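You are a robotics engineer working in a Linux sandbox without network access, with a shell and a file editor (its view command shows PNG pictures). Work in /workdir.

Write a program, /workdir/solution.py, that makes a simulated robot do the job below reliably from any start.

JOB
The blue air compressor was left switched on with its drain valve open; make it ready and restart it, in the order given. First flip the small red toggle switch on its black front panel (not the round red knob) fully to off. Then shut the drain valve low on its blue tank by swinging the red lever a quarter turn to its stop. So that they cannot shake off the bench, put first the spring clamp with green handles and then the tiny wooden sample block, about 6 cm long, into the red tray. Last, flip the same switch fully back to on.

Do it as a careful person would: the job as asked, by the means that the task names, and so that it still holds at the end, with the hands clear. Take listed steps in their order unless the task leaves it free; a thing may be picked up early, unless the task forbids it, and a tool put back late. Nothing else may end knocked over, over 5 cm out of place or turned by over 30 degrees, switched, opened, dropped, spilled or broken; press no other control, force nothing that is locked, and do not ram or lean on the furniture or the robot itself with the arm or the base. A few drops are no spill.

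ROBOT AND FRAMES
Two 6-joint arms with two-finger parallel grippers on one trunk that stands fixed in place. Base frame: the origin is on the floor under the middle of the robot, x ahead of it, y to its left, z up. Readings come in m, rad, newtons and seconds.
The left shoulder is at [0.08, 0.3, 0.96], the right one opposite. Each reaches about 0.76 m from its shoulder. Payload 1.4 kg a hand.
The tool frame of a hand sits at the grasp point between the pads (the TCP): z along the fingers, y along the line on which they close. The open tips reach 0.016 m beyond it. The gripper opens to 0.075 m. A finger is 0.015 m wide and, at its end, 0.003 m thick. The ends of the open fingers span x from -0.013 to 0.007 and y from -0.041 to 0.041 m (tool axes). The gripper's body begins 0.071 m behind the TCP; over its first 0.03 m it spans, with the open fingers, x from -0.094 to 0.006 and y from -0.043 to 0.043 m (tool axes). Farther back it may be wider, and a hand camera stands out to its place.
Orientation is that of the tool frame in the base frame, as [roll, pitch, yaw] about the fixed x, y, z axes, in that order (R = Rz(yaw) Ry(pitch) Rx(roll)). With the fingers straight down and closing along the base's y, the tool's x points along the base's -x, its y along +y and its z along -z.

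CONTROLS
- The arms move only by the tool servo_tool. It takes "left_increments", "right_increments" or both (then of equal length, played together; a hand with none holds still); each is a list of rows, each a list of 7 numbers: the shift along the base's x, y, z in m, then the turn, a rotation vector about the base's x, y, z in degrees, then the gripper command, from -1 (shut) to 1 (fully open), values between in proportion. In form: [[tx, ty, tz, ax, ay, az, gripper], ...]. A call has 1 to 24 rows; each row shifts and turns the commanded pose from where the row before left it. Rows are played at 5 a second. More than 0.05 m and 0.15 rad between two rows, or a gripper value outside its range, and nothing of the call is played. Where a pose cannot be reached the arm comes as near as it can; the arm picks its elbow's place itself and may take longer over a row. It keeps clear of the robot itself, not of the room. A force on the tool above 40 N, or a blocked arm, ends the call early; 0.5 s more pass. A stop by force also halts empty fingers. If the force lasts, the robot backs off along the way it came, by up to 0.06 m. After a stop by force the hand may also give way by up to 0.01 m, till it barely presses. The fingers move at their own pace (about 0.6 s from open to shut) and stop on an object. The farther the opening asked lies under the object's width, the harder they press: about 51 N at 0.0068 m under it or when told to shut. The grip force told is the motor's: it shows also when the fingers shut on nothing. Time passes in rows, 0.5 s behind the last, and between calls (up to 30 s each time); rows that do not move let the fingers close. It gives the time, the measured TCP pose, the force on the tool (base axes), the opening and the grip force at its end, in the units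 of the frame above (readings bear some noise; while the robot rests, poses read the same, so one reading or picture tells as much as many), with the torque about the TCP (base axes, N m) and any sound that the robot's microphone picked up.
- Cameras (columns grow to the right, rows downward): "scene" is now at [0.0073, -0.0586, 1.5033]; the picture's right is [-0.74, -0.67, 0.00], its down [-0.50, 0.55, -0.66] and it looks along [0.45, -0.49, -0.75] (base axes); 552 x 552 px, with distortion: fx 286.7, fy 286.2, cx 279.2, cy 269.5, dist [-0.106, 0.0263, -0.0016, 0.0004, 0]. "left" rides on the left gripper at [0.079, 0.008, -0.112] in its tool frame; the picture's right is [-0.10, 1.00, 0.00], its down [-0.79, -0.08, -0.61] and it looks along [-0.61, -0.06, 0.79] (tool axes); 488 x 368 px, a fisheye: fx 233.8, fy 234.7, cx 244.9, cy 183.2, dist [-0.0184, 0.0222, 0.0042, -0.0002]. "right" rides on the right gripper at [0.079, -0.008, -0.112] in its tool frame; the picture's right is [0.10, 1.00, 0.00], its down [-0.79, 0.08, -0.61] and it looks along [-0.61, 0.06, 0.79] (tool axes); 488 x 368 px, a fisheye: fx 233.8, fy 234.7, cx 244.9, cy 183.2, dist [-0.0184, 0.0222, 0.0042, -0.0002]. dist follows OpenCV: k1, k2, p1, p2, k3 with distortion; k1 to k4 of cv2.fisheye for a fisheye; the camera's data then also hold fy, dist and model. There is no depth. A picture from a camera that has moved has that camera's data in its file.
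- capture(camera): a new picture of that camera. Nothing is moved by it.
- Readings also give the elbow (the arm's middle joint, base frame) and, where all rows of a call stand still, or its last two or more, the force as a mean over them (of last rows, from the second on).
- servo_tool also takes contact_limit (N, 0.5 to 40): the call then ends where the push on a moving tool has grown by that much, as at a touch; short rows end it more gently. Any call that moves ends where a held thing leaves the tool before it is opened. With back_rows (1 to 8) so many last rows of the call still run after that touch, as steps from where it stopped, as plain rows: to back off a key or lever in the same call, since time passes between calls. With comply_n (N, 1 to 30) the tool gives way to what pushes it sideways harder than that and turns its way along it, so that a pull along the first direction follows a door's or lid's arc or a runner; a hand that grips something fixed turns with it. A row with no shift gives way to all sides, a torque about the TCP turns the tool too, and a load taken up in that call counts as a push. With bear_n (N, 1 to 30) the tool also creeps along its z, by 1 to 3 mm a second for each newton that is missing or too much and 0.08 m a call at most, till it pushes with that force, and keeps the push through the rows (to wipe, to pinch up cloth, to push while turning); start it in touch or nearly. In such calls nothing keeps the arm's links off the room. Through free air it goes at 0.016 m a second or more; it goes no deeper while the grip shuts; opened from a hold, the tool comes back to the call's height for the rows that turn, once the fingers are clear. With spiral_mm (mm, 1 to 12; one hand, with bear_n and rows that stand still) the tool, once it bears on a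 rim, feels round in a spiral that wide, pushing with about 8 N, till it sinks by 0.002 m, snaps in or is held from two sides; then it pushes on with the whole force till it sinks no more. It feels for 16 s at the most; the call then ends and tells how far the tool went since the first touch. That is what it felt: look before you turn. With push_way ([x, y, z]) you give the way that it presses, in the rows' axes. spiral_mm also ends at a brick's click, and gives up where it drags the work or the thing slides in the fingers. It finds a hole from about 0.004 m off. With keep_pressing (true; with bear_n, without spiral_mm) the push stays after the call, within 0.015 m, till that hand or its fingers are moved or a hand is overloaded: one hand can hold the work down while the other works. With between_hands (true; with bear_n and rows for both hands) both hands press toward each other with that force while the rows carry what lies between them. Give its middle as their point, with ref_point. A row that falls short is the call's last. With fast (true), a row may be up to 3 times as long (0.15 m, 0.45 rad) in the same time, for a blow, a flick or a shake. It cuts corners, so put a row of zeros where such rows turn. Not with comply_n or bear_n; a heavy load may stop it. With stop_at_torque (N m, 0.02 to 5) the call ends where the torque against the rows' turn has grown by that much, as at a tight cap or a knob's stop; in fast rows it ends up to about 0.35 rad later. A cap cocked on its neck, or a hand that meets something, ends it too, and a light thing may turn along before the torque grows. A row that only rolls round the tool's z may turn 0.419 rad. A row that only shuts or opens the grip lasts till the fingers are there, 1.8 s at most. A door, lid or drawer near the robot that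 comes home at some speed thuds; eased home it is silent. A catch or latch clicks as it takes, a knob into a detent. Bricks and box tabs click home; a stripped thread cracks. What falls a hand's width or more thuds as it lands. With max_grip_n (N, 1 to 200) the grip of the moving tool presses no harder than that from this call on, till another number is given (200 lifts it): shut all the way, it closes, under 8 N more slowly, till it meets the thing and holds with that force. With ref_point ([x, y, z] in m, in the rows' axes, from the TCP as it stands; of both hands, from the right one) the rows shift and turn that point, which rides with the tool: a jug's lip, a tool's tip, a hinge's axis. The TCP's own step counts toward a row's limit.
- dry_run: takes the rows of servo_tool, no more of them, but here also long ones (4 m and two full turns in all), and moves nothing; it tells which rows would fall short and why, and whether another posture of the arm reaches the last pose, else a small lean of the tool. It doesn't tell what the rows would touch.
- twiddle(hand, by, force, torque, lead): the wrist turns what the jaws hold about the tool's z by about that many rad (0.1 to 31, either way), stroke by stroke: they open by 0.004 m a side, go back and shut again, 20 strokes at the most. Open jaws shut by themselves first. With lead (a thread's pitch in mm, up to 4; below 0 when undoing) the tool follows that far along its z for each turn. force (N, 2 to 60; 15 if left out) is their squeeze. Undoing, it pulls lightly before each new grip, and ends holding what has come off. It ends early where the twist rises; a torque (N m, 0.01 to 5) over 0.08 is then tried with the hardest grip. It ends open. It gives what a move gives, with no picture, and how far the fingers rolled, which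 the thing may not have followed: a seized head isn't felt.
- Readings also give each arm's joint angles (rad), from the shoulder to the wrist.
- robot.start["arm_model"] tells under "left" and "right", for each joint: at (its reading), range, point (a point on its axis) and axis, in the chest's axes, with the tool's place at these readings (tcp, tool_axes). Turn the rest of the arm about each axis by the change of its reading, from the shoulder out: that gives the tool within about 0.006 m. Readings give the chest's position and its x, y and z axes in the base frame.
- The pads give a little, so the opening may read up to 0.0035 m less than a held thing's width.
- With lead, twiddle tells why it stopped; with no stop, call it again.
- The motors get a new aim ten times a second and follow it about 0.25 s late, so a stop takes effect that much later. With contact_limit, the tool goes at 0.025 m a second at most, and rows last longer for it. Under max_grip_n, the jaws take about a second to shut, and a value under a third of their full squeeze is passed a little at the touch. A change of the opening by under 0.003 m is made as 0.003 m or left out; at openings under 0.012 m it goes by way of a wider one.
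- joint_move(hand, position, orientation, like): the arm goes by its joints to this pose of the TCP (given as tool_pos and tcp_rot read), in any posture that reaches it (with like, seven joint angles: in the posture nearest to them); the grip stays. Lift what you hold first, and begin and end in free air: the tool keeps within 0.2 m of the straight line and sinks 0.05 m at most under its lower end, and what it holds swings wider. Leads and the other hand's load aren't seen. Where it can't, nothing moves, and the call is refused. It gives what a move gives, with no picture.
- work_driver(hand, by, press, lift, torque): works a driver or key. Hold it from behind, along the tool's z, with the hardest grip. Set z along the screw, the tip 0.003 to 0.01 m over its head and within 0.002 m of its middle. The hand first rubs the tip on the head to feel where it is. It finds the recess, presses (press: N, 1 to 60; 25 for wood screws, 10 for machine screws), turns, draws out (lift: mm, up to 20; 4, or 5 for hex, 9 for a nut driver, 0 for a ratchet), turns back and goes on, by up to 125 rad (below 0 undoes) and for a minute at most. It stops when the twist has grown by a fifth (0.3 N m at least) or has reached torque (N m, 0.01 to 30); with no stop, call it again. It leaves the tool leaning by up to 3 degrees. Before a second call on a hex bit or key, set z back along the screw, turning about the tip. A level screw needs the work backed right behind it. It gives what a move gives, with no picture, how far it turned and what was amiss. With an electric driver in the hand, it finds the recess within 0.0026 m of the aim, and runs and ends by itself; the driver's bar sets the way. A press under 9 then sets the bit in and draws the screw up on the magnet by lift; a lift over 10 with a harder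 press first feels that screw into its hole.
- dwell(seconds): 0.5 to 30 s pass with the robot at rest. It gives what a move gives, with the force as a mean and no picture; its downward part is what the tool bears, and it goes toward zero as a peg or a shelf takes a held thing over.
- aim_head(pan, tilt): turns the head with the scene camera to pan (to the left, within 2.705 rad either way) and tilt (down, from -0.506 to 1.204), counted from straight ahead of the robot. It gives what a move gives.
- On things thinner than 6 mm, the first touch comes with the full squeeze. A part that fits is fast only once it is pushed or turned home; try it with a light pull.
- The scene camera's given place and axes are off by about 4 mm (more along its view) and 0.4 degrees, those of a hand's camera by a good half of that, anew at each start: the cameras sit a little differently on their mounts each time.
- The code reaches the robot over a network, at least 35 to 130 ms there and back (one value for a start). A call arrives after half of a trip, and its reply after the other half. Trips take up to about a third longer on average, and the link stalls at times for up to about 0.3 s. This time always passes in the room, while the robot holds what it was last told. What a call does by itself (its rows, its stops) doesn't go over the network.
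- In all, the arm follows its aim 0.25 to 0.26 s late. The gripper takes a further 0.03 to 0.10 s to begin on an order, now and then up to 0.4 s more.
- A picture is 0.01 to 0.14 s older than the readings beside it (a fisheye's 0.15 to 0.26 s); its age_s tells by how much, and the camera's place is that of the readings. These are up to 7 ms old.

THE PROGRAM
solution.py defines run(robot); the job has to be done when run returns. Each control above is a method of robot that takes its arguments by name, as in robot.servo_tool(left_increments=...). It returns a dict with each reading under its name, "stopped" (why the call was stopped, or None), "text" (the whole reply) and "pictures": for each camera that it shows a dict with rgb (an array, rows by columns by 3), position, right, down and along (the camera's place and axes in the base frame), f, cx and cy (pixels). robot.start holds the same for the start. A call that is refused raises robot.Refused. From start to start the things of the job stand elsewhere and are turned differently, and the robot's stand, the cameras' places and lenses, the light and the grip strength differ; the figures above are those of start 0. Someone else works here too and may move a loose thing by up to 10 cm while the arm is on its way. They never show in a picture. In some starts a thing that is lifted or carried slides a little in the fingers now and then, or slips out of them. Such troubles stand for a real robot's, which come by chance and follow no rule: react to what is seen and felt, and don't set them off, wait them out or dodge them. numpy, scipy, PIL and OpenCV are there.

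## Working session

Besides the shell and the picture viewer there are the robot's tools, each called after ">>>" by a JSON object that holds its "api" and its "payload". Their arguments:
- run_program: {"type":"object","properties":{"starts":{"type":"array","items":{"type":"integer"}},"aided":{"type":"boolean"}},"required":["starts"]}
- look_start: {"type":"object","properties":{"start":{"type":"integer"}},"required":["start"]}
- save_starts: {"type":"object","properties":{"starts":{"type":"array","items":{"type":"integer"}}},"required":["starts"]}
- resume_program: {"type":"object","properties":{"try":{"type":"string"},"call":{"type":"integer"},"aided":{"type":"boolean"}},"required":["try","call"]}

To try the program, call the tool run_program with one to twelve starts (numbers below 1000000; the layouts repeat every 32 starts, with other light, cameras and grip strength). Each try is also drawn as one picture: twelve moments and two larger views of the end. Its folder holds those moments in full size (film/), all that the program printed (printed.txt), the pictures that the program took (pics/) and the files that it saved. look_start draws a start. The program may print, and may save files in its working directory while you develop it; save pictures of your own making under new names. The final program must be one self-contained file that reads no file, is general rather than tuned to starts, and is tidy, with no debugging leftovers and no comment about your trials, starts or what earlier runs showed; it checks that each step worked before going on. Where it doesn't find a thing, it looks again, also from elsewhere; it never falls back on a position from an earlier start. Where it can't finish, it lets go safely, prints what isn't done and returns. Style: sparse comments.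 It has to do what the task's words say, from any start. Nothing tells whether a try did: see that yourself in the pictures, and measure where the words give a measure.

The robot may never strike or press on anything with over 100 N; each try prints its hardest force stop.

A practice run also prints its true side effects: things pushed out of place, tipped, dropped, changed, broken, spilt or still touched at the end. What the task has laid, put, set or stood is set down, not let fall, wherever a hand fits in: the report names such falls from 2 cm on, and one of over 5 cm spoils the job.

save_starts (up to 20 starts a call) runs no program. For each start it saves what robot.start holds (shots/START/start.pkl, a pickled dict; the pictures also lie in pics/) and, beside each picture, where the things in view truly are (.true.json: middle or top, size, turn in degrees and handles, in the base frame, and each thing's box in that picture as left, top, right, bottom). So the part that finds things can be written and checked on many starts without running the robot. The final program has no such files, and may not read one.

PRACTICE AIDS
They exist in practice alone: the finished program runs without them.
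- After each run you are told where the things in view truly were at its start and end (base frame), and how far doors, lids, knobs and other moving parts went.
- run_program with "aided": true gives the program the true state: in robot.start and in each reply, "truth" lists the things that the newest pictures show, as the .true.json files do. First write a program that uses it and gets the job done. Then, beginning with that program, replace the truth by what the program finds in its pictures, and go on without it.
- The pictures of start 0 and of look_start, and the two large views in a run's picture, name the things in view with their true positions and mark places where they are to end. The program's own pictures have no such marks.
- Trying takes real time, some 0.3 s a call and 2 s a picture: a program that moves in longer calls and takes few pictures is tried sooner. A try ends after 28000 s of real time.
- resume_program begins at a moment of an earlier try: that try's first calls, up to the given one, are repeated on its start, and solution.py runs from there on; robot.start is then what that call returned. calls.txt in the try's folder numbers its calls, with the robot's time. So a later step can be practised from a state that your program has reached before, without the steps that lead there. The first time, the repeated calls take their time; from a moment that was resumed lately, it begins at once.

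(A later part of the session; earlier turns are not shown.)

```bash
cd /workdir && cat dev/parts/00_head* dev/parts/10_kin* dev/parts/50_arm*
```

```text
"""Switch the compressor off, shut its drain valve, clear clamp and block into the tray, switch it on."""
import copy
import itertools
from typing import NamedTuple

import cv2
import numpy as np
from scipy.optimize import least_squares
from scipy.spatial.transform import Rotation

UP = np.array([0.0, 0.0, 1.0])
DEG = np.pi / 180
BENCH = 0.88


def rot(axis, angle):
    """Rotation matrices about a base axis (0, 1, 2) for an array of angles."""
    angle = np.asarray(angle, float)
    c, s = np.cos(angle), np.sin(angle)
    i, j = (axis + 1) % 3, (axis + 2) % 3
    R = np.zeros(angle.shape + (3, 3))
    R[..., axis, axis] = 1
    R[..., i, i], R[..., i, j], R[..., j, i], R[..., j, j] = c, -s, s, c
    return R


def apply(R, v):
    return np.einsum('...ij,...j->...i', R, v)


def wrap(a, period=2 * np.pi):
    return (a + period / 2) % period - period / 2


LEVEL = rot(1, np.pi / 2)


def tool_rot(yaw, pitch, roll=0.0):
    """Fingers along `yaw`, `pitch` below the horizon; at roll 0 the camera is under them."""
    return rot(2, yaw) @ rot(1, pitch) @ LEVEL @ rot(2, roll)


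class Chain:
    """Closed-form kinematics. Angles: pan, shoulder, elbow, wrist pitch, wrist yaw, roll."""

    def __init__(self, model, chest):
        moving = [i for i, (lo, hi) in enumerate(model['range']) if hi > lo]
        point = np.array(model['point'])[moving] + chest
        axis = np.array(model['axis'])[moving]
        tcp, R = np.array(model['tcp']) + chest, np.array(model['tool_axes']).T
        wrist = point[5] + axis[5] * ((point[4] - point[5]) @ axis[5])
        self.base = np.r_[point[0, :2], point[1, 2]]
        self.links = np.linalg.norm(np.diff([self.base, *point[1:4], wrist], axis=0), axis=1)
        self.offset = R.T @ (tcp - wrist)
        q = self.ik(tcp, R)[0]
        side = rot(2, q[0])[:, 1]
        own = [UP, side, side, side, (rot(2, q[0]) @ rot(1, q[1:4].sum()))[:, 0], R[:, 2]]
        sign = np.sign((axis * own).sum(1))
        span = np.array(model['range'])[moving] - np.array(model['at'])[moving][:, None]
        self.low, self.high = np.sort(q[:, None] + sign[:, None] * span, axis=1).T
        self.low[2] = 0.0

    def ik(self, p, R):
        """Joint angles, and how far the pose lies beyond the stretched arm."""
        a1, a2, a3, a4 = self.links
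        w = p - apply(R, self.offset) - self.base
        pan = np.arctan2(w[..., 1], w[..., 0])
        M = rot(2, -pan) @ R
        lean = np.arctan2(M[..., 0, 2], M[..., 2, 2]) % (2 * np.pi)
        yaw = -np.arcsin(np.clip(M[..., 1, 2], -1, 1))
        roll = np.arctan2(M[..., 1, 0], M[..., 1, 1])
        r = np.hypot(w[..., 0], w[..., 1]) - a1 - a4 * np.sin(lean)
        h = w[..., 2] - a4 * np.cos(lean)
        d = np.hypot(r, h)
        elbow = np.arccos(np.clip((d * d - a2 * a2 - a3 * a3) / (2 * a2 * a3), -1, 1))
        shoulder = np.arctan2(r, h) - np.arctan2(a3 * np.sin(elbow), a2 + a3 * np.cos(elbow))
        return np.stack([pan, shoulder, elbow, lean - shoulder - elbow, yaw, roll], -1), d - a2 - a3

    def joints(self, q):
        """Places of shoulder, elbow and the two wrist joints."""
        lean = np.cumsum(q[..., 1:4], -1)
        r = self.links[0] + np.cumsum(self.links[1:] * np.sin(lean), -1)
        h = np.cumsum(self.links[1:] * np.cos(lean), -1)
        r = np.concatenate([np.full_like(r[..., :1], self.links[0]), r], -1)
        h = np.concatenate([np.zeros_like(h[..., :1]), h], -1)
        return self.base + np.stack([r * np.cos(q[..., :1]), r * np.sin(q[..., :1]), h], -1)

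    def fk(self, q):
        R = rot(2, q[..., 0]) @ rot(1, q[..., 1:4].sum(-1)) @ rot(0, q[..., 4]) @ rot(2, q[..., 5])
        return self.joints(q)[..., 3, :] + apply(R, self.offset), R


class Trouble(Exception):
    """A step cannot be done."""


class Arm:
    """One arm. `read` holds its joint readings; `error`, which the hand camera measures, makes them true."""

    FRICTION = np.array([4, 14, 8, 6, 5, 3]) * 1e-3
    STIFFNESS = np.array([80, 80, 80, 10, 10, 10])
    DOUBT = np.array([12, 15, 20, 45, 35, 35]) * 1e-3

    def __init__(self, robot, side):
        self.robot, self.side, self.sign = robot, side, 1 if side == 'left' else -1
        self.chain = Chain(robot.start['arm_model'][side], np.array(robot.start['chest position']))
        self.error, self.grip = np.zeros(6), 1.0
        self.load, self.origin = [], None  # the parts of a held thing in the tool frame, and where it was taken
        self.note(robot.start)
        self.aim, self.adrift = self.read.copy(), False
        self.drag = np.array([-self.FRICTION, self.FRICTION])  # how far each joint trails its aim, either way
        view, (p, R) = View(robot.start['pictures'][side]), self.pose()
        self.camera = view.moved(R.T @ (view.p - p), R.T @ view.R)

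    def note(self, reply):
        R = Rotation.from_euler('xyz', reply[self.side + '_tcp_rot']).as_matrix()
        self.read = self.chain.ik(np.array(reply[self.side + '_tool_pos']), R)[0]
        self.width, self.reply = reply[self.side + '_width'], reply
        self.force = np.array(reply[self.side + '_ft_force'])  # dev

    @property
    def q(self):
        return self.read + self.error

    def pose(self):
        return self.chain.fk(self.q)

    def solve(self, p, R):
        """Joint angles for poses, and the angle that is left to the nearest joint limit."""
        q, beyond = self.chain.ik(p, R)
        spare = np.minimum(q - self.error - self.chain.low - [0, 0, 0.25, 0, 0, 0], self.chain.high - q + self.error)
        return q, np.where(beyond > 0, -1.0, spare.min(-1))

    def raised(self, q, height):
        """The shoulder alone lifts the hand: nearly straight up, and within reach from any posture."""
        radius = np.linalg.norm((self.chain.fk(q)[0] - self.chain.base)[..., :2], axis=-1) - self.chain.links[0]
        return q - (height / radius)[..., None] * np.eye(6)[1]

    def gaps(self, q, opening, poses, without=()):
        """Distance of fingers and of the rest to the things' boxes, and the height of the rest over the bench."""
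        p, R = self.chain.fk(q)
        fingers, rest = hand_points(opening)
        fingers, rest = carried(np.vstack([fingers, *self.load]), p, R), carried(rest, p, R)
        joints = self.chain.joints(q)
        links = np.stack([joints[..., 1, :] * (1 - t) + joints[..., 2, :] * t for t in (0.0, 0.4, 0.7, 1.0)] +
                         [joints[..., 3, :] + 0.01 * UP], -2)
        return (distance(fingers, poses, without).min(-1),
                np.minimum(distance(rest, poses, without).min(-1), distance(links, poses, without).min(-1) - LINK_RADIUS),
                np.minimum(rest[..., 2].min(-1), links[..., 2].min(-1) - LINK_RADIUS) - BENCH)

    def between(self, knots, step):
        """Joint angles along a path, the TCP going about `step` from one to the next."""
        out = [knots[0]]
        for a, b in zip(knots[:-1], knots[1:]):
            p, R = self.chain.fk(np.linspace(a, b, 9))
            turns = Rotation.from_matrix(R[1:] @ np.swapaxes(R[:-1], 1, 2)).magnitude()
            length = 8 * max(np.linalg.norm(np.diff(p, axis=0), axis=1).max(), 0.3 * turns.max())
            out += list(np.linspace(a, b, int(length / step) + 2)[1:])
        return np.array(out)

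    def play(self, aims, step=0.035, **options):
        """Leads the motors' aim through these readings. False if the robot stopped on the way."""
        aims = np.clip(aims, self.chain.low + [0.01, 0.01, 0.15, 0.01, 0.01, 0.01], self.chain.high - 0.01)
        p, R = self.chain.fk(self.between([self.aim, *aims], step))
        turns = Rotation.from_matrix(R[1:] @ np.swapaxes(R[:-1], 1, 2)).as_rotvec(degrees=True)
        rows = np.c_[np.diff(p, axis=0), turns, np.full(len(turns), self.grip)]
        for part in np.array_split(rows, (len(rows) + 23) // 24):
            reply = self.robot.servo_tool(**{self.side + '_increments': part.tolist()}, **options)
            self.note(reply)
            if reply['stopped']:
                self.aim, self.adrift = self.read.copy(), True
                trace('STOPPED', reply['stopped'])  # dev
                return False
        self.aim = aims[-1]
        return True

    def off(self, reading):
        """How far the hand is from where it would be at these readings: shift and turn."""
        p, R = self.chain.fk(np.array([self.read, reading]))
        return np.array([np.linalg.norm(p[0] - p[1]), Rotation.from_matrix(R[0] @ R[1].T).magnitude()])

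    def go(self, *path, step=0.035, within=None):
        """Moves through true joint angles, each aimed ahead by what friction holds it back. False if it is blocked."""
        path = np.array(path) - self.error
        for attempt in range(5 if within else 1):
            start, lead, aims = self.read, self.aim - self.read, []
            for a, b in zip([start, *path], path):
                lead = np.select([b - a > 0.002, b - a < -0.002],
                                 [np.maximum(lead, self.drag[1]), np.minimum(lead, self.drag[0])], lead)
                aims += [a + lead, b + lead]
            if not self.play(aims, step):
                return False
            lag, moved = self.aim - self.read, self.read - start
            trace('  go', self.side[0], attempt, np.round((self.chain.fk(self.read)[0] - self.chain.fk(path[-1])[0]) * 1000, 1), '%.1f deg' % (self.off(path[-1])[1] / DEG), 'moved', np.round(moved * 1000), 'lag', np.round(lag * 1000), level=2)  # dev
            if (self.off(self.aim) > (0.04, 0.09)).any():
                trace('BLOCKED')  # dev
                self.play([self.read])
                return False
            if len(path) == 1 and np.abs(moved).max() < 0.4:
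                self.drag += 0.5 * (lag - self.drag) * (np.outer([-1, 1], moved) > 0.003)
            if within and (self.off(path[-1]) < (within, 12 * within)).all():
                break
            path = path[-1:]
        return True

    def press(self, force):
        """Pushes with the fingertips by setting each joint's aim off as far as its stiffness asks."""
        p, R = self.chain.fk(self.read + np.vstack([np.zeros(6), 1e-5 * np.eye(6)]))
        tips = p + R @ TIP
        self.play([self.read + (tips[1:] - tips[0]) / 1e-5 @ force / self.STIFFNESS], step=0.02)

    def recover(self):
        """After a stop the motors' aim is not known; a move by the joints, in free air, sets it anew."""
        if self.adrift:
            keys = {'position': '_tool_pos', 'orientation': '_tcp_rot', 'like': '_joint angles'}
            try:
                reply = self.robot.joint_move(hand=self.side, **{k: self.reply[self.side + v] for k, v in keys.items()})
            except self.robot.Refused:
                return
            self.aim, self.adrift = self.read.copy(), False
            self.note(reply)

    def close_in(self, q):
        """Goes forward to `q`. What it then lacks in depth is hardly made up, for the tips may be touching."""
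        p, R = self.chain.fk(q)
        if not self.go(q, step=0.012):
            return False
        lacking = max((p - self.pose()[0]) @ R[:, 2] - 0.002, 0)
        return lacking < 0.007 and self.go(self.solve(p - lacking * R[:, 2], R)[0], within=0.004)

    def draw_back(self, way):
        p, R = self.pose()
        self.go(self.solve(p - way * R[:, 2], R)[0], step=0.02)

    def set_grip(self, width):
        self.grip = float(np.clip(2 * width / 0.075 - 1, -1, 1))

    def open_to(self, width, **options):
        self.set_grip(width)
        self.play([self.aim], **options)

    def travel(self, goal, poses, within=None):
        """Goes to `goal` over the things on the bench, raising both ends of the way as much as is needed."""
        self.recover()
        start, routes = self.q, []
        for up, down in itertools.product((0.0, 0.05, 0.12, 0.22), repeat=2):
            a, b = self.raised(start, up), self.raised(goal, down)
            for fold in (0.0, 0.5):
                middle = (a + b) / 2 + fold * np.array([0, -1.0, 0.8, 0, 0, 0])
                knots = [start] + [a] * (up > 0) + [middle] * (fold > 0) + [b] * (down > 0) + [goal]
                if (np.array(knots[1:-1]).reshape(-1, 6) > self.chain.high - 0.03).any():
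                    continue
                q = self.between(knots, 0.02)
                fingers, rest, height = self.gaps(q, self.width, poses)
                p, R = self.chain.fk(q)
                tips = carried(np.vstack([TIP, *self.load]), p, R)[..., 2].min(-1) - BENCH
                away = np.minimum(*(np.linalg.norm((p - end)[:, :2], axis=1) for end in p[[0, -1]]))
                gap = np.minimum(np.minimum(fingers, rest), np.where(away > 0.03, np.minimum(tips, height) - CLUTTER, 1))
                routes.append((short(gap, 0.045).sum() + 0.004 * len(q), gap.min() - min(gap[0], gap[-1], 0.02), knots))
        _, margin, knots = min(routes, key=lambda route: route[0] + 100 * (route[1] < -0.008))
        trace(' travel', self.side, len(knots), 'cost %.2f margin %.3f' % (_, margin), level=2)  # dev
        if margin < -0.008:
            raise Trouble('no free way for the %s arm' % self.side)
        if not self.go(*knots[1:], within=within):
            raise Trouble('the %s arm was stopped on its way' % self.side)

    def views(self, view):
        """A picture of the hand camera as a function that gives its View for any joint angles."""
        view = view.moved(self.camera.p, self.camera.R).without(hand_parts(self.width)[:3] + self.load, 4)

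        def at(q):
            p, R = self.chain.fk(q)
            return view.moved(p + R @ view.p, R @ view.R)
        return at

    def look(self):
        """A new picture, as a function that gives its View for any joint error."""
        self.note(self.robot.dwell(seconds=0.5))
        at, read = self.views(View(self.robot.capture(camera=self.side)['pictures'][self.side])), self.read
        return lambda error: at(read + error)

    def measured(self, views, marks):
        """The joint error with which shapes of known place fit a picture best."""
        fits = [refine(lambda x: (views(x), marks), guess, self.error, self.DOUBT, (20, 14, 10, 6, 4, 3))
                for guess in (self.error, align(views, self.error, self.DOUBT, marks))]
        return max(fits, key=lambda x: np.dot(*match(views(x), marks)) - 0.02 * (((x - self.error) / self.DOUBT) ** 2).sum())

    def vantage(self, q, shape, poses):
        """Joint angles that hover near `q` and bring as much of a shape into sight as can be."""
        (p, R), at = self.chain.fk(q), self.views(self.camera)
        shift, height = np.array(list(itertools.product((-0.03, 0.0, 0.03, 0.06, 0.09), (HOVER, HOVER + 0.03)))).T
        q, spare = self.solve(p + np.outer(shift, R[:, 0] * [1, 1, 0]) / np.hypot(*R[:2, 0]), R)
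        q = self.raised(q, height)
        fingers, rest, height_of_rest = self.gaps(q, 0.075, poses)
        sight = [np.mean([match(view.moved(view.p + [*off, 0], view.R), shape)[1] for off in grid(0.02, 0.02)[::2]])
                 for view in map(at, q)]
        cost = 2 * height + np.abs(shift) / 2 + 2 * short(np.minimum(fingers, rest), 0.035) + (spare < 0.04) * 10
        return q[(cost + short(height_of_rest, CLUTTER) - sight).argmin()]

    def lookout(self, place, poses):
        """The cost and the joint angles for seeing all round a place from as steeply above as can be."""
        heading = np.arctan2(*(place - self.chain.base[:2])[::-1])
        slant, yaw, pitch, roll = DEG * np.array(list(itertools.product(
            range(0, 41, 10), range(-40, 41, 20), range(30, 91, 10), range(-110, 111, 55)))).T
        R = tool_rot(heading + yaw, pitch, roll)
        p = np.r_[place, BENCH] + 0.27 * (rot(2, heading) @ rot(1, -slant))[..., 2] - R @ self.camera.p
        q, spare = self.solve(p, R)
        view, around = self.camera.without(hand_parts(self.width)[:3], 4), grid(0.09, 0.045) + place
        hidden = sample(view.hidden.astype(np.float32), view.project((np.c_[around, np.full(25, BENCH)] - p[:, None]) @ R), 1.0)
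        cost = 3 * hidden.mean(1) + slant + 0.1 * np.abs(q - self.q).max(1) + 10 * (spare < 0.05)
        best = np.argsort(cost)[:80]
        cost = cost[best] + 10 * short(np.min(self.gaps(q[best], self.width, poses), 0), 0.04)
        return cost.min(), q[best[cost.argmin()]]

    def hidden_in(self, view):
        joints = self.chain.joints(self.q)
        cube = box(*[(-0.034, 0.034)] * 3) @ rot(2, self.q[0]).T
        links = np.vstack([np.linspace(a, b, 6) for a, b in zip(joints[:-1], joints[1:])])[:, None] + cube
        parts = [*links, *(carried(part, *self.pose()) for part in hand_parts(self.width))]
        return view.without([part for part in parts if ((part - view.p) @ view.R[:, 2]).min() > 0.05], 4)
```

```bash
cd /workdir && cat dev/parts/60_world* dev/parts/90_run*
```

```text
class World:
    """What is known of the bench: poses (x, y, yaw) of its things and the angles of switch and lever."""

    def __init__(self, robot):
        self.robot, self.arms = robot, [Arm(robot, side) for side in ('left', 'right')]
        self.poses, self.forms, self.angles = {}, {}, np.array([SWITCH_THROW, np.pi / 2])
        self.refuted = []  # places where the head camera saw a thing and the hand camera did not
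        self.handled, self.edge, self.timber_score = set(), -1.0, 0.66
        self.eye = self.without_arms(View(robot.start['pictures']['scene']))
        self.centre = self.eye.onto_level(self.eye.p + self.eye.R[:, 2], BENCH)

    def rest(self, arm):
        """A posture high up and off to the side of the work."""
        dx, dy = self.centre - arm.chain.base[:2]
        return np.array([np.clip(np.arctan2(dy, dx) + arm.sign * 70 * DEG, -1.6, 1.6), -0.5, 1.75, 0.55, 0, 0])

    def wake(self):
        for arm in self.arms:
            p, R = arm.pose()
            lifted = arm.solve(p + np.linspace(0, max(BENCH + 0.1 - p[2], 0), 3)[1:, None] * UP, R)[0]
            arm.go(*lifted, arm.raised(lifted[-1], 0.12), np.r_[arm.q[0], self.rest(arm)[1:]], self.rest(arm))

    def employ(self, arm):
        """Parks all arms but this one."""
        for other in self.arms:
            if other is not arm and np.abs(other.q - self.rest(other)).max() > 0.25:
                other.travel(self.rest(other), self.poses)

    def overview(self, spot):
        """A picture of the head camera, aimed at a spot on the bench."""
        self.robot.aim_head(pan=float(np.arctan2(spot[1], spot[0])),
                            tilt=float(min(np.arctan2(self.eye.p[2] - BENCH, np.hypot(*spot)), 1.2)))
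        self.robot.dwell(seconds=0.5)
        return self.without_arms(View(self.robot.capture(camera='scene')['pictures']['scene']))

    def without_arms(self, view):
        for arm in self.arms:
            view = arm.hidden_in(view)
        return view

    def survey(self):
        """Finds compressor and tray with the head camera, and the timber that stands in the way."""
        first = self.centre
        for turn in (0.0, 0.3, -0.3, 0.7, -0.7, 1.2, -1.2):
            self.centre = rot(2, turn)[:2, :2] @ first
            self.employ(None)
            pose = find_compressor(self.overview(self.centre), compressor_shape(*self.angles))
            if pose is None:
                continue
            self.poses['compressor'], self.centre = pose, placed(np.array([-0.26, -0.03, 0]), pose)[:2]
            self.employ(None)
            view = self.overview(rot(2, turn / 2)[:2, :2] @ self.centre)
            if self.get_bearings(view):
                self.mind_timber(self.eye)
                for name in FORMS:
                    self.spot(view, self.looks_of(name), 0.62)
                return
        raise Trouble('compressor and tray were not found')

    def get_bearings(self, view):
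        """Places compressor, bench edge, tray and timber by a picture of the head camera. False if it shows no tray."""
        shape, old = compressor_shape(*self.angles), self.poses['compressor']
        self.shift_to(refine(lambda x: (view, at_pose(shape, x)), old, old, (0.02, 0.02, 0.05)))
        self.edge = bench_edge(view, self.poses['compressor'])
        if not self.spot(view, [TRAY], 0.6):
            return False
        self.mind_timber(view)
        return True

    def shift_to(self, compressor):
        """The things keep their places to the compressor when a camera sees that a little elsewhere."""
        shift = (compressor - self.poses['compressor']) * [1, 1, 0]
        self.poses = {name: pose + shift for name, pose in self.poses.items()} | {'compressor': compressor}

    def mind_timber(self, view):
        if self.timber_score < 0.8:
            self.timber_score = self.spot(view, [TIMBER], self.timber_score) or self.timber_score

    def looks_of(self, name):
        return FORMS[name] if name in self.handled else FORMS[name][:1]

    def keep(self, thing, pose):
        if thing is TRAY and 'tray' in self.poses:
            for name in FORMS.keys() & self.poses:
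                if self.in_tray(self.poses[name]):
                    self.poses[name] = self.poses[name] + [*(pose - self.poses['tray'])[:2], 0]
        self.forms[thing.name], self.poses[thing.name] = thing, pose
        if thing is CLAMP and 'block' in self.poses and distance(np.r_[self.poses['block'][:2], BENCH], {'clamp': pose}) <= 0:
            del self.poses['block']

    def others(self, *names):
        """The parts of the things on the bench but these."""
        shapes = {key: thing.shape for key, thing in self.forms.items() if key not in names}
        shapes['compressor'] = [(None, HOUSING), (None, TANK)]
        return [placed(corners, self.poses[key]) for key in shapes.keys() & self.poses for _, corners in shapes[key]]

    def in_tray(self, places, slack=0.0):
        x, y, yaw = self.poses['tray']
        return (np.abs((places[..., :2] - [x, y]) @ rot(2, yaw)[:2, :2]) - slack < TRAY_FLOOR_HALF).all(-1)

    def floor(self, pose):
        return TRAY_FLOOR * self.in_tray(pose)

    def edges(self, thing, pose):
        """The parts of a thing that it is fitted by, raised if it lies in the tray."""
        lift = self.floor(pose) * UP if thing.grips else 0.0
        return [(channel, corners + lift) for channel, corners in thing.shape[:thing.known_by]]

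    def belief(self, view, thing, pose):
        """The rating of a thing at a pose, without what stands in front of it; 0 where it cannot be."""
        x, y, yaw = self.poses['compressor']
        if (pose[:2] - [x, y]) @ [np.cos(yaw), np.sin(yaw)] < self.edge:
            return 0.0
        if not thing.grips:
            return rating(view, thing, pose)
        ends = placed(np.vstack([np.vstack([c, c.mean(0)]) for _, c in self.edges(thing, pose)]), pose)
        sight = (view.p - ends) / np.linalg.norm(view.p - ends, axis=1, keepdims=True)
        rays = ends + np.arange(0, 0.12, 0.004)[:, None, None] * sight
        screens = [placed(piece, self.poses[name]) for name in self.forms.keys() & self.poses.keys() - {thing.name, 'block'}
                   for ranges, outside in box_distances(rays, name, self.poses[name]) if outside.min() < 0
                   for piece in pieces(*ranges)]
        return rating(view.without(screens + self.others(thing.name, 'tray', 'timber', 'block'), 0), thing, pose, self.floor(pose))

    def spot(self, view, forms, least, not_at=()):
        """Looks for a thing all over the work place. Its rating, or 0 if it is not found."""
        name, found = forms[0].name, [(0.0, 0.0, None, None)]
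        beyond = [] if view.fisheye else [placed(box((self.edge - 0.02, self.edge - 0.3), (y, y + 0.1), (0,)),
                                                 self.poses['compressor']) for y in np.arange(-0.5, 0.5, 0.1)]
        areas = [(view.without(beyond + (self.others(name) if name != 'tray' else []), 1), self.centre, 0.36)]
        if forms[0].grips:
            areas.append((view.without(self.others(name, 'tray'), 0), self.poses['tray'][:2], 0.12))
        for rank, thing in enumerate(forms):
            for part, centre, reach in areas:
                for pose in candidates(part, thing, centre, reach, 0.12):
                    pose = fitted(part, self.edges(thing, pose), pose)
                    if all(np.hypot(*(pose - p)[:2]) > 0.03 for p in not_at):
                        score = self.belief(part, thing, pose)
                        far = max(np.hypot(*(pose[:2] - self.centre)) - 0.25, 0)
                        found.append((score - far - 0.1 * (rank > 0) if score > least else 0.0, score, thing, pose))
            if max(entry[0] for entry in found) > 0.7:
                break
        merit, score, thing, pose = max(found, key=lambda entry: entry[0])
        trace('spot', name, np.round(sorted((f[0] for f in found), reverse=True)[:4], 2), versus(name, pose))  # dev
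        if merit > 0:
            self.keep(thing, pose)
            snap(view, [at_pose(thing.shape, pose)], name)  # dev
        return score if merit > 0 else 0.0

    def landmarks(self, arm, views, with_tray):
        """The known things that a hand's picture shows, and the arm's error as measured by them."""
        compressor = at_pose(compressor_shape(*self.angles), self.poses['compressor'])[2:]
        for marks in [at_pose(TRAY.shape, self.poses['tray']) + compressor] * with_tray + [compressor]:
            if match(views(arm.error), marks)[1].sum() > 0.35:
                error = arm.measured(views, marks)
                clear, sight = match(views(error), marks)
                sure = clear @ sight > 1.2 if marks is compressor else clear[0] > 0.75 and sight[0] > 0.3
                if sure and np.abs((error - arm.error) / arm.DOUBT).max() < 3:
                    return marks, error
        return [], arm.error

    def look_down(self, arm, forms, near, reach=0.13):
        """Looks for a thing with the hand camera, and measures the arm's error by it and by its neighbours."""
        views, name = arm.look(), forms[0].name
        marks, error = self.landmarks(arm, views, name != 'tray')
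        searched = views(error).without(self.others(name, 'tray', 'clamp', 'block'), 2)

        def fit(thing, pose, doubt=(0.006, 0.006, 0.06), marks=marks, error=error):
            edges, guess = self.edges(thing, pose), np.r_[error, pose]
            x = refine(lambda x: (views(x[:6]), at_pose(edges, x[6:]) + marks), guess, guess,
                       np.r_[arm.DOUBT, doubt], (22, 15) * (thing is TRAY) + (10, 7, 5, 3, 2))
            expected = np.hypot(*(x[6:8] - near[:2])) < 0.025 and abs(wrap(x[8] - near[2], thing.period)) < 0.2
            return self.belief(views(x[:6]), thing, x[6:]) + 0.15 * expected, thing, x

        best = fit(self.forms.get(name, forms[0]), near)
        if name == 'tray' and best[0] < 0.9:
            alone = fit(TRAY, near, marks=[], error=arm.measured(views, at_pose(TRAY.shape, near)))
            best = max(best, alone, key=lambda entry: entry[0])
        for thing in forms:
            if best[0] < 0.85:
                fits = [fit(thing, pose, (0.05, 0.05, 0.5)) for pose in candidates(searched, thing, near[:2], reach, 0.045)]
                best = max(best, *fits, key=lambda entry: entry[0] - 0.1 * (entry[1] is not forms[0]))
        score, thing, x = best
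        if score < 0.62:
            trace('look', name, 'NOT SEEN %.2f' % score); snap(views(error), [marks] * bool(marks), 'miss')  # dev
            return False
        x[8] = near[2] + wrap(x[8] - near[2], thing.period)
        trace('look', name, arm.side, '%.2f' % score, 'marks %d' % len(marks), np.round(x[:6] * 1000), 'dp', np.round((arm.chain.fk(arm.read + x[:6])[0] - arm.chain.fk(arm.read)[0]) * 1000), 'change', np.round((x[6:] - near) * [1000, 1000, 57]), versus(name, x[6:]))  # dev
        snap(views(x[:6]), [at_pose(self.edges(thing, x[6:]), x[6:]) + marks], name)  # dev
        arm.error = x[:6]
        self.keep(thing, x[6:])
        self.mind_timber(views(arm.error))
        return True

    def look_over(self, name, near):
        """Looks for a thing from above a place, with the hand that gets there best."""
        (cost, q), arm = min(((arm.lookout(near[:2], self.poses), arm) for arm in self.arms), key=lambda o: o[0][0])
        trace('lookout', arm.side, '%.2f' % cost, np.round(q, 2))  # dev
        if cost > 4:
            return False
        self.employ(arm)
        arm.travel(q, self.poses)
        return self.look_down(arm, self.looks_of(name), near, 0.17)

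    def confirm(self, name):
        """Looks from above for a thing whose place is in doubt, and strikes that place off if it is not there."""
        if not self.look_over(name, self.poses[name]):
            self.refuted.append(self.poses.pop(name))
        return name in self.poses

    def look_at_panel(self, arm):
        """Measures the arm's error against the compressor, and reads switch and lever."""
        views, guess = arm.look(), np.r_[0.8 * arm.error, self.poses['compressor'], self.angles]
        doubt = np.r_[arm.DOUBT, 0.006, 0.006, 0.02, 0.4, 0.4]

        def model(x):
            return views(x[:6]), at_pose(compressor_shape(*x[9:]), x[6:9])
        x = refine(model, np.r_[arm.measured(views, model(guess)[1][2:]), guess[6:]], guess, doubt, (12, 8, 6, 4))
        for part, control in enumerate((SWITCH, VALVE)):
            trials = [np.r_[x[:9 + part], angle, x[10 + part:]] for angle in np.linspace(*control.ends, 13)]
            x = max(trials, key=lambda trial: redness(*model(trial), part))
        guess[9:] = x[9:]
        x = refine(model, x, guess, doubt, (5, 4, 3, 2))
        clear, sight = match(*model(x))
        snap(model(x)[0], [model(x)[1]], 'panel')  # dev
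        trace('panel', arm.side, np.round(x[:6] * 1000), 'dp', np.round((arm.chain.fk(arm.read + x[:6])[0] - arm.chain.fk(arm.read)[0]) * 1000), 'angles', np.round(x[9:] / DEG, 1), 'true', now('compressor switch'), now('tank drain valve'), np.round(clear, 1), np.round(sight[:2], 1))  # dev
        if clear @ sight < 1.2:
            return np.zeros(2, bool)
        read = (clear[:2] > 0.55) & (sight[:2] > 0.4)
        arm.error, self.angles = x[:6], np.where(read, x[9:], self.angles)
        self.shift_to(x[6:9])
        return read


def run(robot):
    world = World(robot)
    steps = [('switch off', set_control, SWITCH, -SWITCH_THROW), ('drain valve shut', set_control, VALVE, 0.0),
             ('clamp into the tray', put_in_tray, 'clamp'), ('block into the tray', put_in_tray, 'clamp', 'block'),
             ('switch on', set_control, SWITCH, SWITCH_THROW)]
    world.wake()
    for _ in range(4):
        try:
            let_go(world)
            world.survey()
            while steps:
                label, action, *arguments = steps[0]
                action(world, *arguments)
                print('Done:', label)
                steps.pop(0)
            break
        except (Trouble, robot.Refused) as trouble:
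            print('Trouble:', trouble)
    try:
        let_go(world)
        world.employ(None)
    except (Trouble, robot.Refused) as trouble:
        print('Trouble:', trouble)
    if steps:
        print('Not done:', ', '.join(step[0] for step in steps))
```

```bash
cd /workdir && cat dev/parts/70_controls* dev/parts/40_room*
```

```text
# The arms are too soft to push switch or lever over, but they twist well: each is pinched and turned about its axis.

class Control(NamedTuple):
    name: str
    part: int
    ends: tuple
    slack: float  # how near to an end it must be seen
    snaps: bool
    pivot: np.ndarray
    axis: tuple
    points: tuple  # where the handle points at angle 0
    radius: float  # where it is pinched
    size: tuple  # its length and width between the pads
    pad: float  # how far beyond the TCP the pads take it
    lead: float  # how far the jaws may be turned ahead of it
    box: tuple
    pitches: range
    rolls: range


SWITCH = Control('switch', 0, (-SWITCH_THROW, SWITCH_THROW), 12 * DEG, True, SWITCH_PIVOT, (0, 1, 0), (-1, 0, 0),
                 0.016, (0.02, 0.007), 0.008, 27 * DEG, PADDLE_BOX, range(-20, 21, 2), range(-95, -84, 5))
VALVE = Control('valve', 1, (0.0, np.pi / 2), 4 * DEG, False, VALVE_PIVOT, (-1, 0, 0), (0, -1, 0),
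                0.019, (0.048, 0.0124), 0.006, 82 * DEG, LEVER_BOX, range(8, 33, 4), range(-112, -69, 6))
STAND_OFF = 0.055


def plan_stroke(world, control, goal, most_lead):
    """The arm, the opening, the turning axis and the poses (p, R) of the best stroke toward `goal`."""
    pose, angle = world.poses['compressor'], np.clip(world.angles[control.part], *control.ends)
    frame, pivot = rot(2, pose[2]), placed(control.pivot, pose)
    along = frame @ Rotation.from_rotvec(angle * np.array(control.axis)).apply(control.points)
    axis = frame @ control.axis * (1 if goal > np.mean(control.ends) else -1)
    yaw, pitch, roll, swivel = np.array(list(itertools.product(
        range(-35, 26, 5), control.pitches, control.rolls, (0, 1)))).T
    R = frame @ tool_rot(yaw * DEG, pitch * DEG, roll * DEG)
    lead = wrap(np.arctan2(-R[..., 1] @ along, R[..., 1] @ np.cross(axis, along)) - 0.7, np.pi) + 0.7
    askew = np.abs(R[..., 1] @ axis)
    keep = (lead > 0) & (lead < most_lead) & (askew < 0.37)
    dislike = 3 * askew ** 2 + (yaw * DEG) ** 2 + 0.2 * swivel
    R, lead, swivel, dislike = (values[keep, None] for values in (R, lead, swivel, dislike))
    opening = min(0.072, np.dot(control.size, [np.sin(lead.max()), np.cos(lead.max())]) + 0.022)
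    turns = np.arange(0, abs(goal - angle) + 0.27, 0.1)
    if control.snaps:  # the squeeze draws the paddle in line with the jaws, and it goes the last bit by itself
        dislike = dislike + 10 * np.maximum(abs(goal - angle) - 0.15 - turns - lead, 0) + turns
    else:
        dislike = dislike + 3 * (turns[-1] - turns)
    swing = Rotation.from_rotvec(turns[:, None] * axis).as_matrix()
    # The handle can swivel between the pads, which lets the fingers keep their heading.
    heading = apply(np.swapaxes(swing @ R, -1, -2), R[..., 2])
    R = swing @ R @ rot(1, swivel * np.arctan2(heading[..., 0], heading[..., 2]))
    p = pivot + control.radius * swing @ along - R @ [-0.002, 0, control.pad]
    best = (np.inf,)
    for arm in world.arms:
        q, spare = arm.solve(p, R)
        back, spare_back = arm.solve(p - STAND_OFF * R[..., 2], R)
        fine = np.cumprod((spare > 0.03) & (spare_back > 0.03), 1) > 0
        fingers, rest, height = np.minimum(*(arm.gaps(j[fine], opening, world.poses, [control.box]) for j in (q, back)))
        cost = np.full(fine.shape, np.inf)
        cost[fine] = np.where((fingers > 0) & (rest > 0.004) & (height > 0.012), 0, np.inf)
        cost[fine] += 3 * short(rest, 0.025) + 2 * short(height, 0.04) + 2 * short(fingers, 0.006) + short(spare[fine], 0.2)
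        cost = np.maximum.accumulate(cost, 1) + dislike
        cost[:, :2] = np.inf
        k, last = np.unravel_index(cost.argmin(), cost.shape)
        if cost[k, last] < best[0]:
            best = cost[k, last], arm, opening, axis, p[k, :last + 1], R[k, :last + 1]
            note = 'stroke %s %s from %.0f: cost %.2f ypr %s sw %d lead %.0f turn %.0f open %.3f gaps %s' % (control.name, arm.side, angle / DEG, cost[k, last], np.round(Rotation.from_matrix(frame.T @ R[k, 0] @ LEVEL.T).as_euler('ZYX', degrees=True)), swivel[k, 0], lead[k, 0] / DEG, turns[last] / DEG, opening, np.round(np.min(arm.gaps(q[k, :last + 1], opening, world.poses, [control.box]), 1) * 1000))  # dev
    if best[0] == np.inf:
        raise Trouble('the %s is out of reach' % control.name)
    trace(note)  # dev
    return best[1:]


def twist(arm, stroke, axis, limit):
    """Takes a pinched handle through the stroke's joint angles. True if it would not follow."""
    start = arm.read - stroke[0]
    for before, q in zip(stroke, stroke[1:]):
        moved = arm.play([start + q + np.clip(q - before, -1.3 * arm.FRICTION, 1.3 * arm.FRICTION)], step=0.02)
        behind = Rotation.from_matrix(arm.chain.fk(arm.aim)[1] @ arm.chain.fk(arm.read)[1].T).as_rotvec() @ axis
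        trace('  twist %.3f' % behind, 'width', arm.width, 'lag', np.round((arm.aim - arm.read) * 1000), arm.force)  # dev
        if behind > limit or not moved:
            return True
    return False


def set_control(world, control, goal):
    """Turns a control to one of its ends, stroke by stroke, until the hand camera shows it there."""
    twist_limit, most_lead = 0.125, control.lead
    for _ in range(9):
        angle, planned = world.angles[control.part], world.poses['compressor']
        arm, opening, axis, places, axes = plan_stroke(world, control, goal, most_lead)

        def joints(back=0.0):
            p, R = shifted(places, axes, planned, world.poses['compressor'])
            return arm.solve(p - back * R[..., 2], R)[0]

        def inspect():
            for back in (0.0, 0.03, -0.02):
                if back:
                    arm.go(joints(STAND_OFF + back)[0])
                if world.look_at_panel(arm)[control.part]:
                    return world.angles[control.part]
            raise Trouble('the %s cannot be made out' % control.name)

        world.employ(arm)
        arm.set_grip(opening)
        arm.travel(joints(STAND_OFF)[0], world.poses)
        if abs(inspect() - angle) > 0.3:
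            if abs(world.angles[control.part] - goal) < control.slack:
                return
            continue
        arm.go(joints(0.028)[0], within=0.002)
        world.look_at_panel(arm)
        arm.go(joints(0.028)[0], within=0.002)
        if not arm.close_in(joints()[0]):
            arm.draw_back(0.03)
            continue
        arm.open_to(0.0, max_grip_n=200)
        trace('pinched', arm.width, 'force', arm.force)  # dev
        first = arm.pose()[1]
        stalled = arm.width > 0.003 and twist(arm, joints(), axis, twist_limit)
        turned = Rotation.from_matrix(arm.pose()[1] @ first.T).as_rotvec() @ axis
        arm.play([arm.read])
        arm.open_to(min(arm.width + 0.018, opening))
        if control.snaps:
            arm.draw_back(0.006)
            arm.press(4.5 * np.sign(goal) * UP)
            trace('pressed', np.round((arm.aim - arm.read) * 1000), arm.force)  # dev
            arm.play([arm.read])
        arm.draw_back(0.045)
        arm.recover()
        arm.go(joints(STAND_OFF)[0])
        world.angles[control.part] = goal if control.snaps else max(angle - turned, goal)
        if abs(inspect() - goal) < control.slack:
            return
        twist_limit = min(twist_limit + 0.03 * stalled, 0.2)
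        most_lead = max(most_lead - 0.15 * control.snaps, 0.15)
    raise Trouble('the %s did not get to its stop' % control.name)


# Clearance: a hand is a cloud of points, a thing on the bench a few boxes (x, y, z ranges in its own frame).

PADDLE_BOX = ((-0.025, 0.0), (-0.097, -0.083), (0.164, 0.192))
LEVER_BOX = ((-0.012, 0.03), (-0.105, -0.05), (0.04, 0.096))
BOXES = {
    'compressor': [((0.0, 0.15), (-0.128, 0.128), (0.152, 0.37)), ((-0.012, 0.0), (-0.082, 0.082), (0.22, 0.262)),
                   ((-0.022, 0.0), (-0.02, 0.02), (0.158, 0.198)), ((-0.03, 0.0), (0.08, 0.12), (0.15, 0.2)),
                   ((0.015, 0.145), (-0.172, 0.172), (0.0, 0.16)), ((0.006, 0.15), (-0.132, -0.104), (0.0, 0.028)),
                   PADDLE_BOX, LEVER_BOX],
    'tray': [((-0.124, 0.124), sorted((s * 0.081, s * 0.089)), (0.0, TRAY_TOP)) for s in (-1, 1)] +
            [(sorted((s * 0.115, s * 0.124)), (-0.089, 0.089), (0.0, TRAY_TOP)) for s in (-1, 1)],
    'timber': [((-0.08, 0.08), (-0.019, 0.019), (0.0, 0.089))],
    'clamp': [((-0.02, 0.062), (-0.024, 0.024), (0.0, 0.02)), ((-0.055, -0.02), (-0.034, 0.034), (0.0, 0.02)),
              ((-0.087, -0.055), (-0.044, 0.044), (0.0, 0.02))],
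    'block': [((-0.03, 0.03), (-0.015, 0.015), (0.0, 0.019))]}
# Unknown things are taken to be low where the work is done, and tall to either side of it.
CLUTTER = 0.06
BOXES['compressor'] += [((-0.6, 0.2), sorted((s * 0.43, s * 1.2)), (0.0, 0.16)) for s in (-1, 1)]
LINK_RADIUS = 0.05
HOVER = 0.1


def lattice(corners, step=0.025):
    """Points over the faces of the box around these corners."""
    low, high = corners.min(0), corners.max(0)
    points = box(*(np.linspace(a, b, int((b - a) / step) + 2) for a, b in zip(low, high)))
    return points[(np.isclose(points, low) | np.isclose(points, high)).any(1)]


def pieces(x, y, z, step=0.04):
    """A box cut up so that a fisheye hardly bends the edges of a piece."""
    xs, ys = (np.linspace(a, b, int((b - a) / step) + 2) for a, b in (x, y))
    return [box(xs[i:i + 2], ys[j:j + 2], z) for i in range(len(xs) - 1) for j in range(len(ys) - 1)]


def hand_points(opening):
    """The points of the fingers, and those of the rest of the hand."""
    finger, _, *rest = hand_parts(opening)
    stations = finger.reshape(4, 4, 3)
    rings = np.vstack([np.linspace(a, b, 4, endpoint=False) for a, b in zip(stations[:2], stations[1:])])
    finger = np.vstack([rings.reshape(-1, 3), (rings[:, 1] + rings[:, 3]) / 2])
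    return np.vstack([finger, finger * [1, -1, 1]]), np.vstack([lattice(part) for part in rest])


def box_distances(points, name, pose, without=()):
    """For each box of a thing: its ranges, and how far the points lie outside it."""
    x, y, z = np.moveaxis(((points - [*pose[:2], BENCH]) @ rot(2, pose[2])).astype(np.float32), -1, 0)
    for ranges in BOXES[name]:
        if ranges not in without:
            dx, dy, dz = (np.maximum(low - v, v - high) for v, (low, high) in zip((x, y, z), ranges))
            outside = np.sqrt(np.maximum(dx, 0) ** 2 + np.maximum(dy, 0) ** 2 + np.maximum(dz, 0) ** 2)
            yield ranges, outside + np.minimum(np.maximum(np.maximum(dx, dy), dz), 0)


def distance(points, poses, without=()):
    """From each point to the nearest box of the things at these poses."""
    nearest = np.full(points.shape[:-1], 1.0, np.float32)
    for name, pose in poses.items():
        if name not in without:
            for _, outside in box_distances(points, name, pose, without):
                nearest = np.minimum(nearest, outside)
    return nearest


def carried(points, p, R):
    return p[..., None, :] + points @ np.swapaxes(R, -1, -2)


def short(value, wanted):
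    """By what share a value falls short of what is wanted, squared."""
    return np.maximum(1 - value / wanted, 0) ** 2
```

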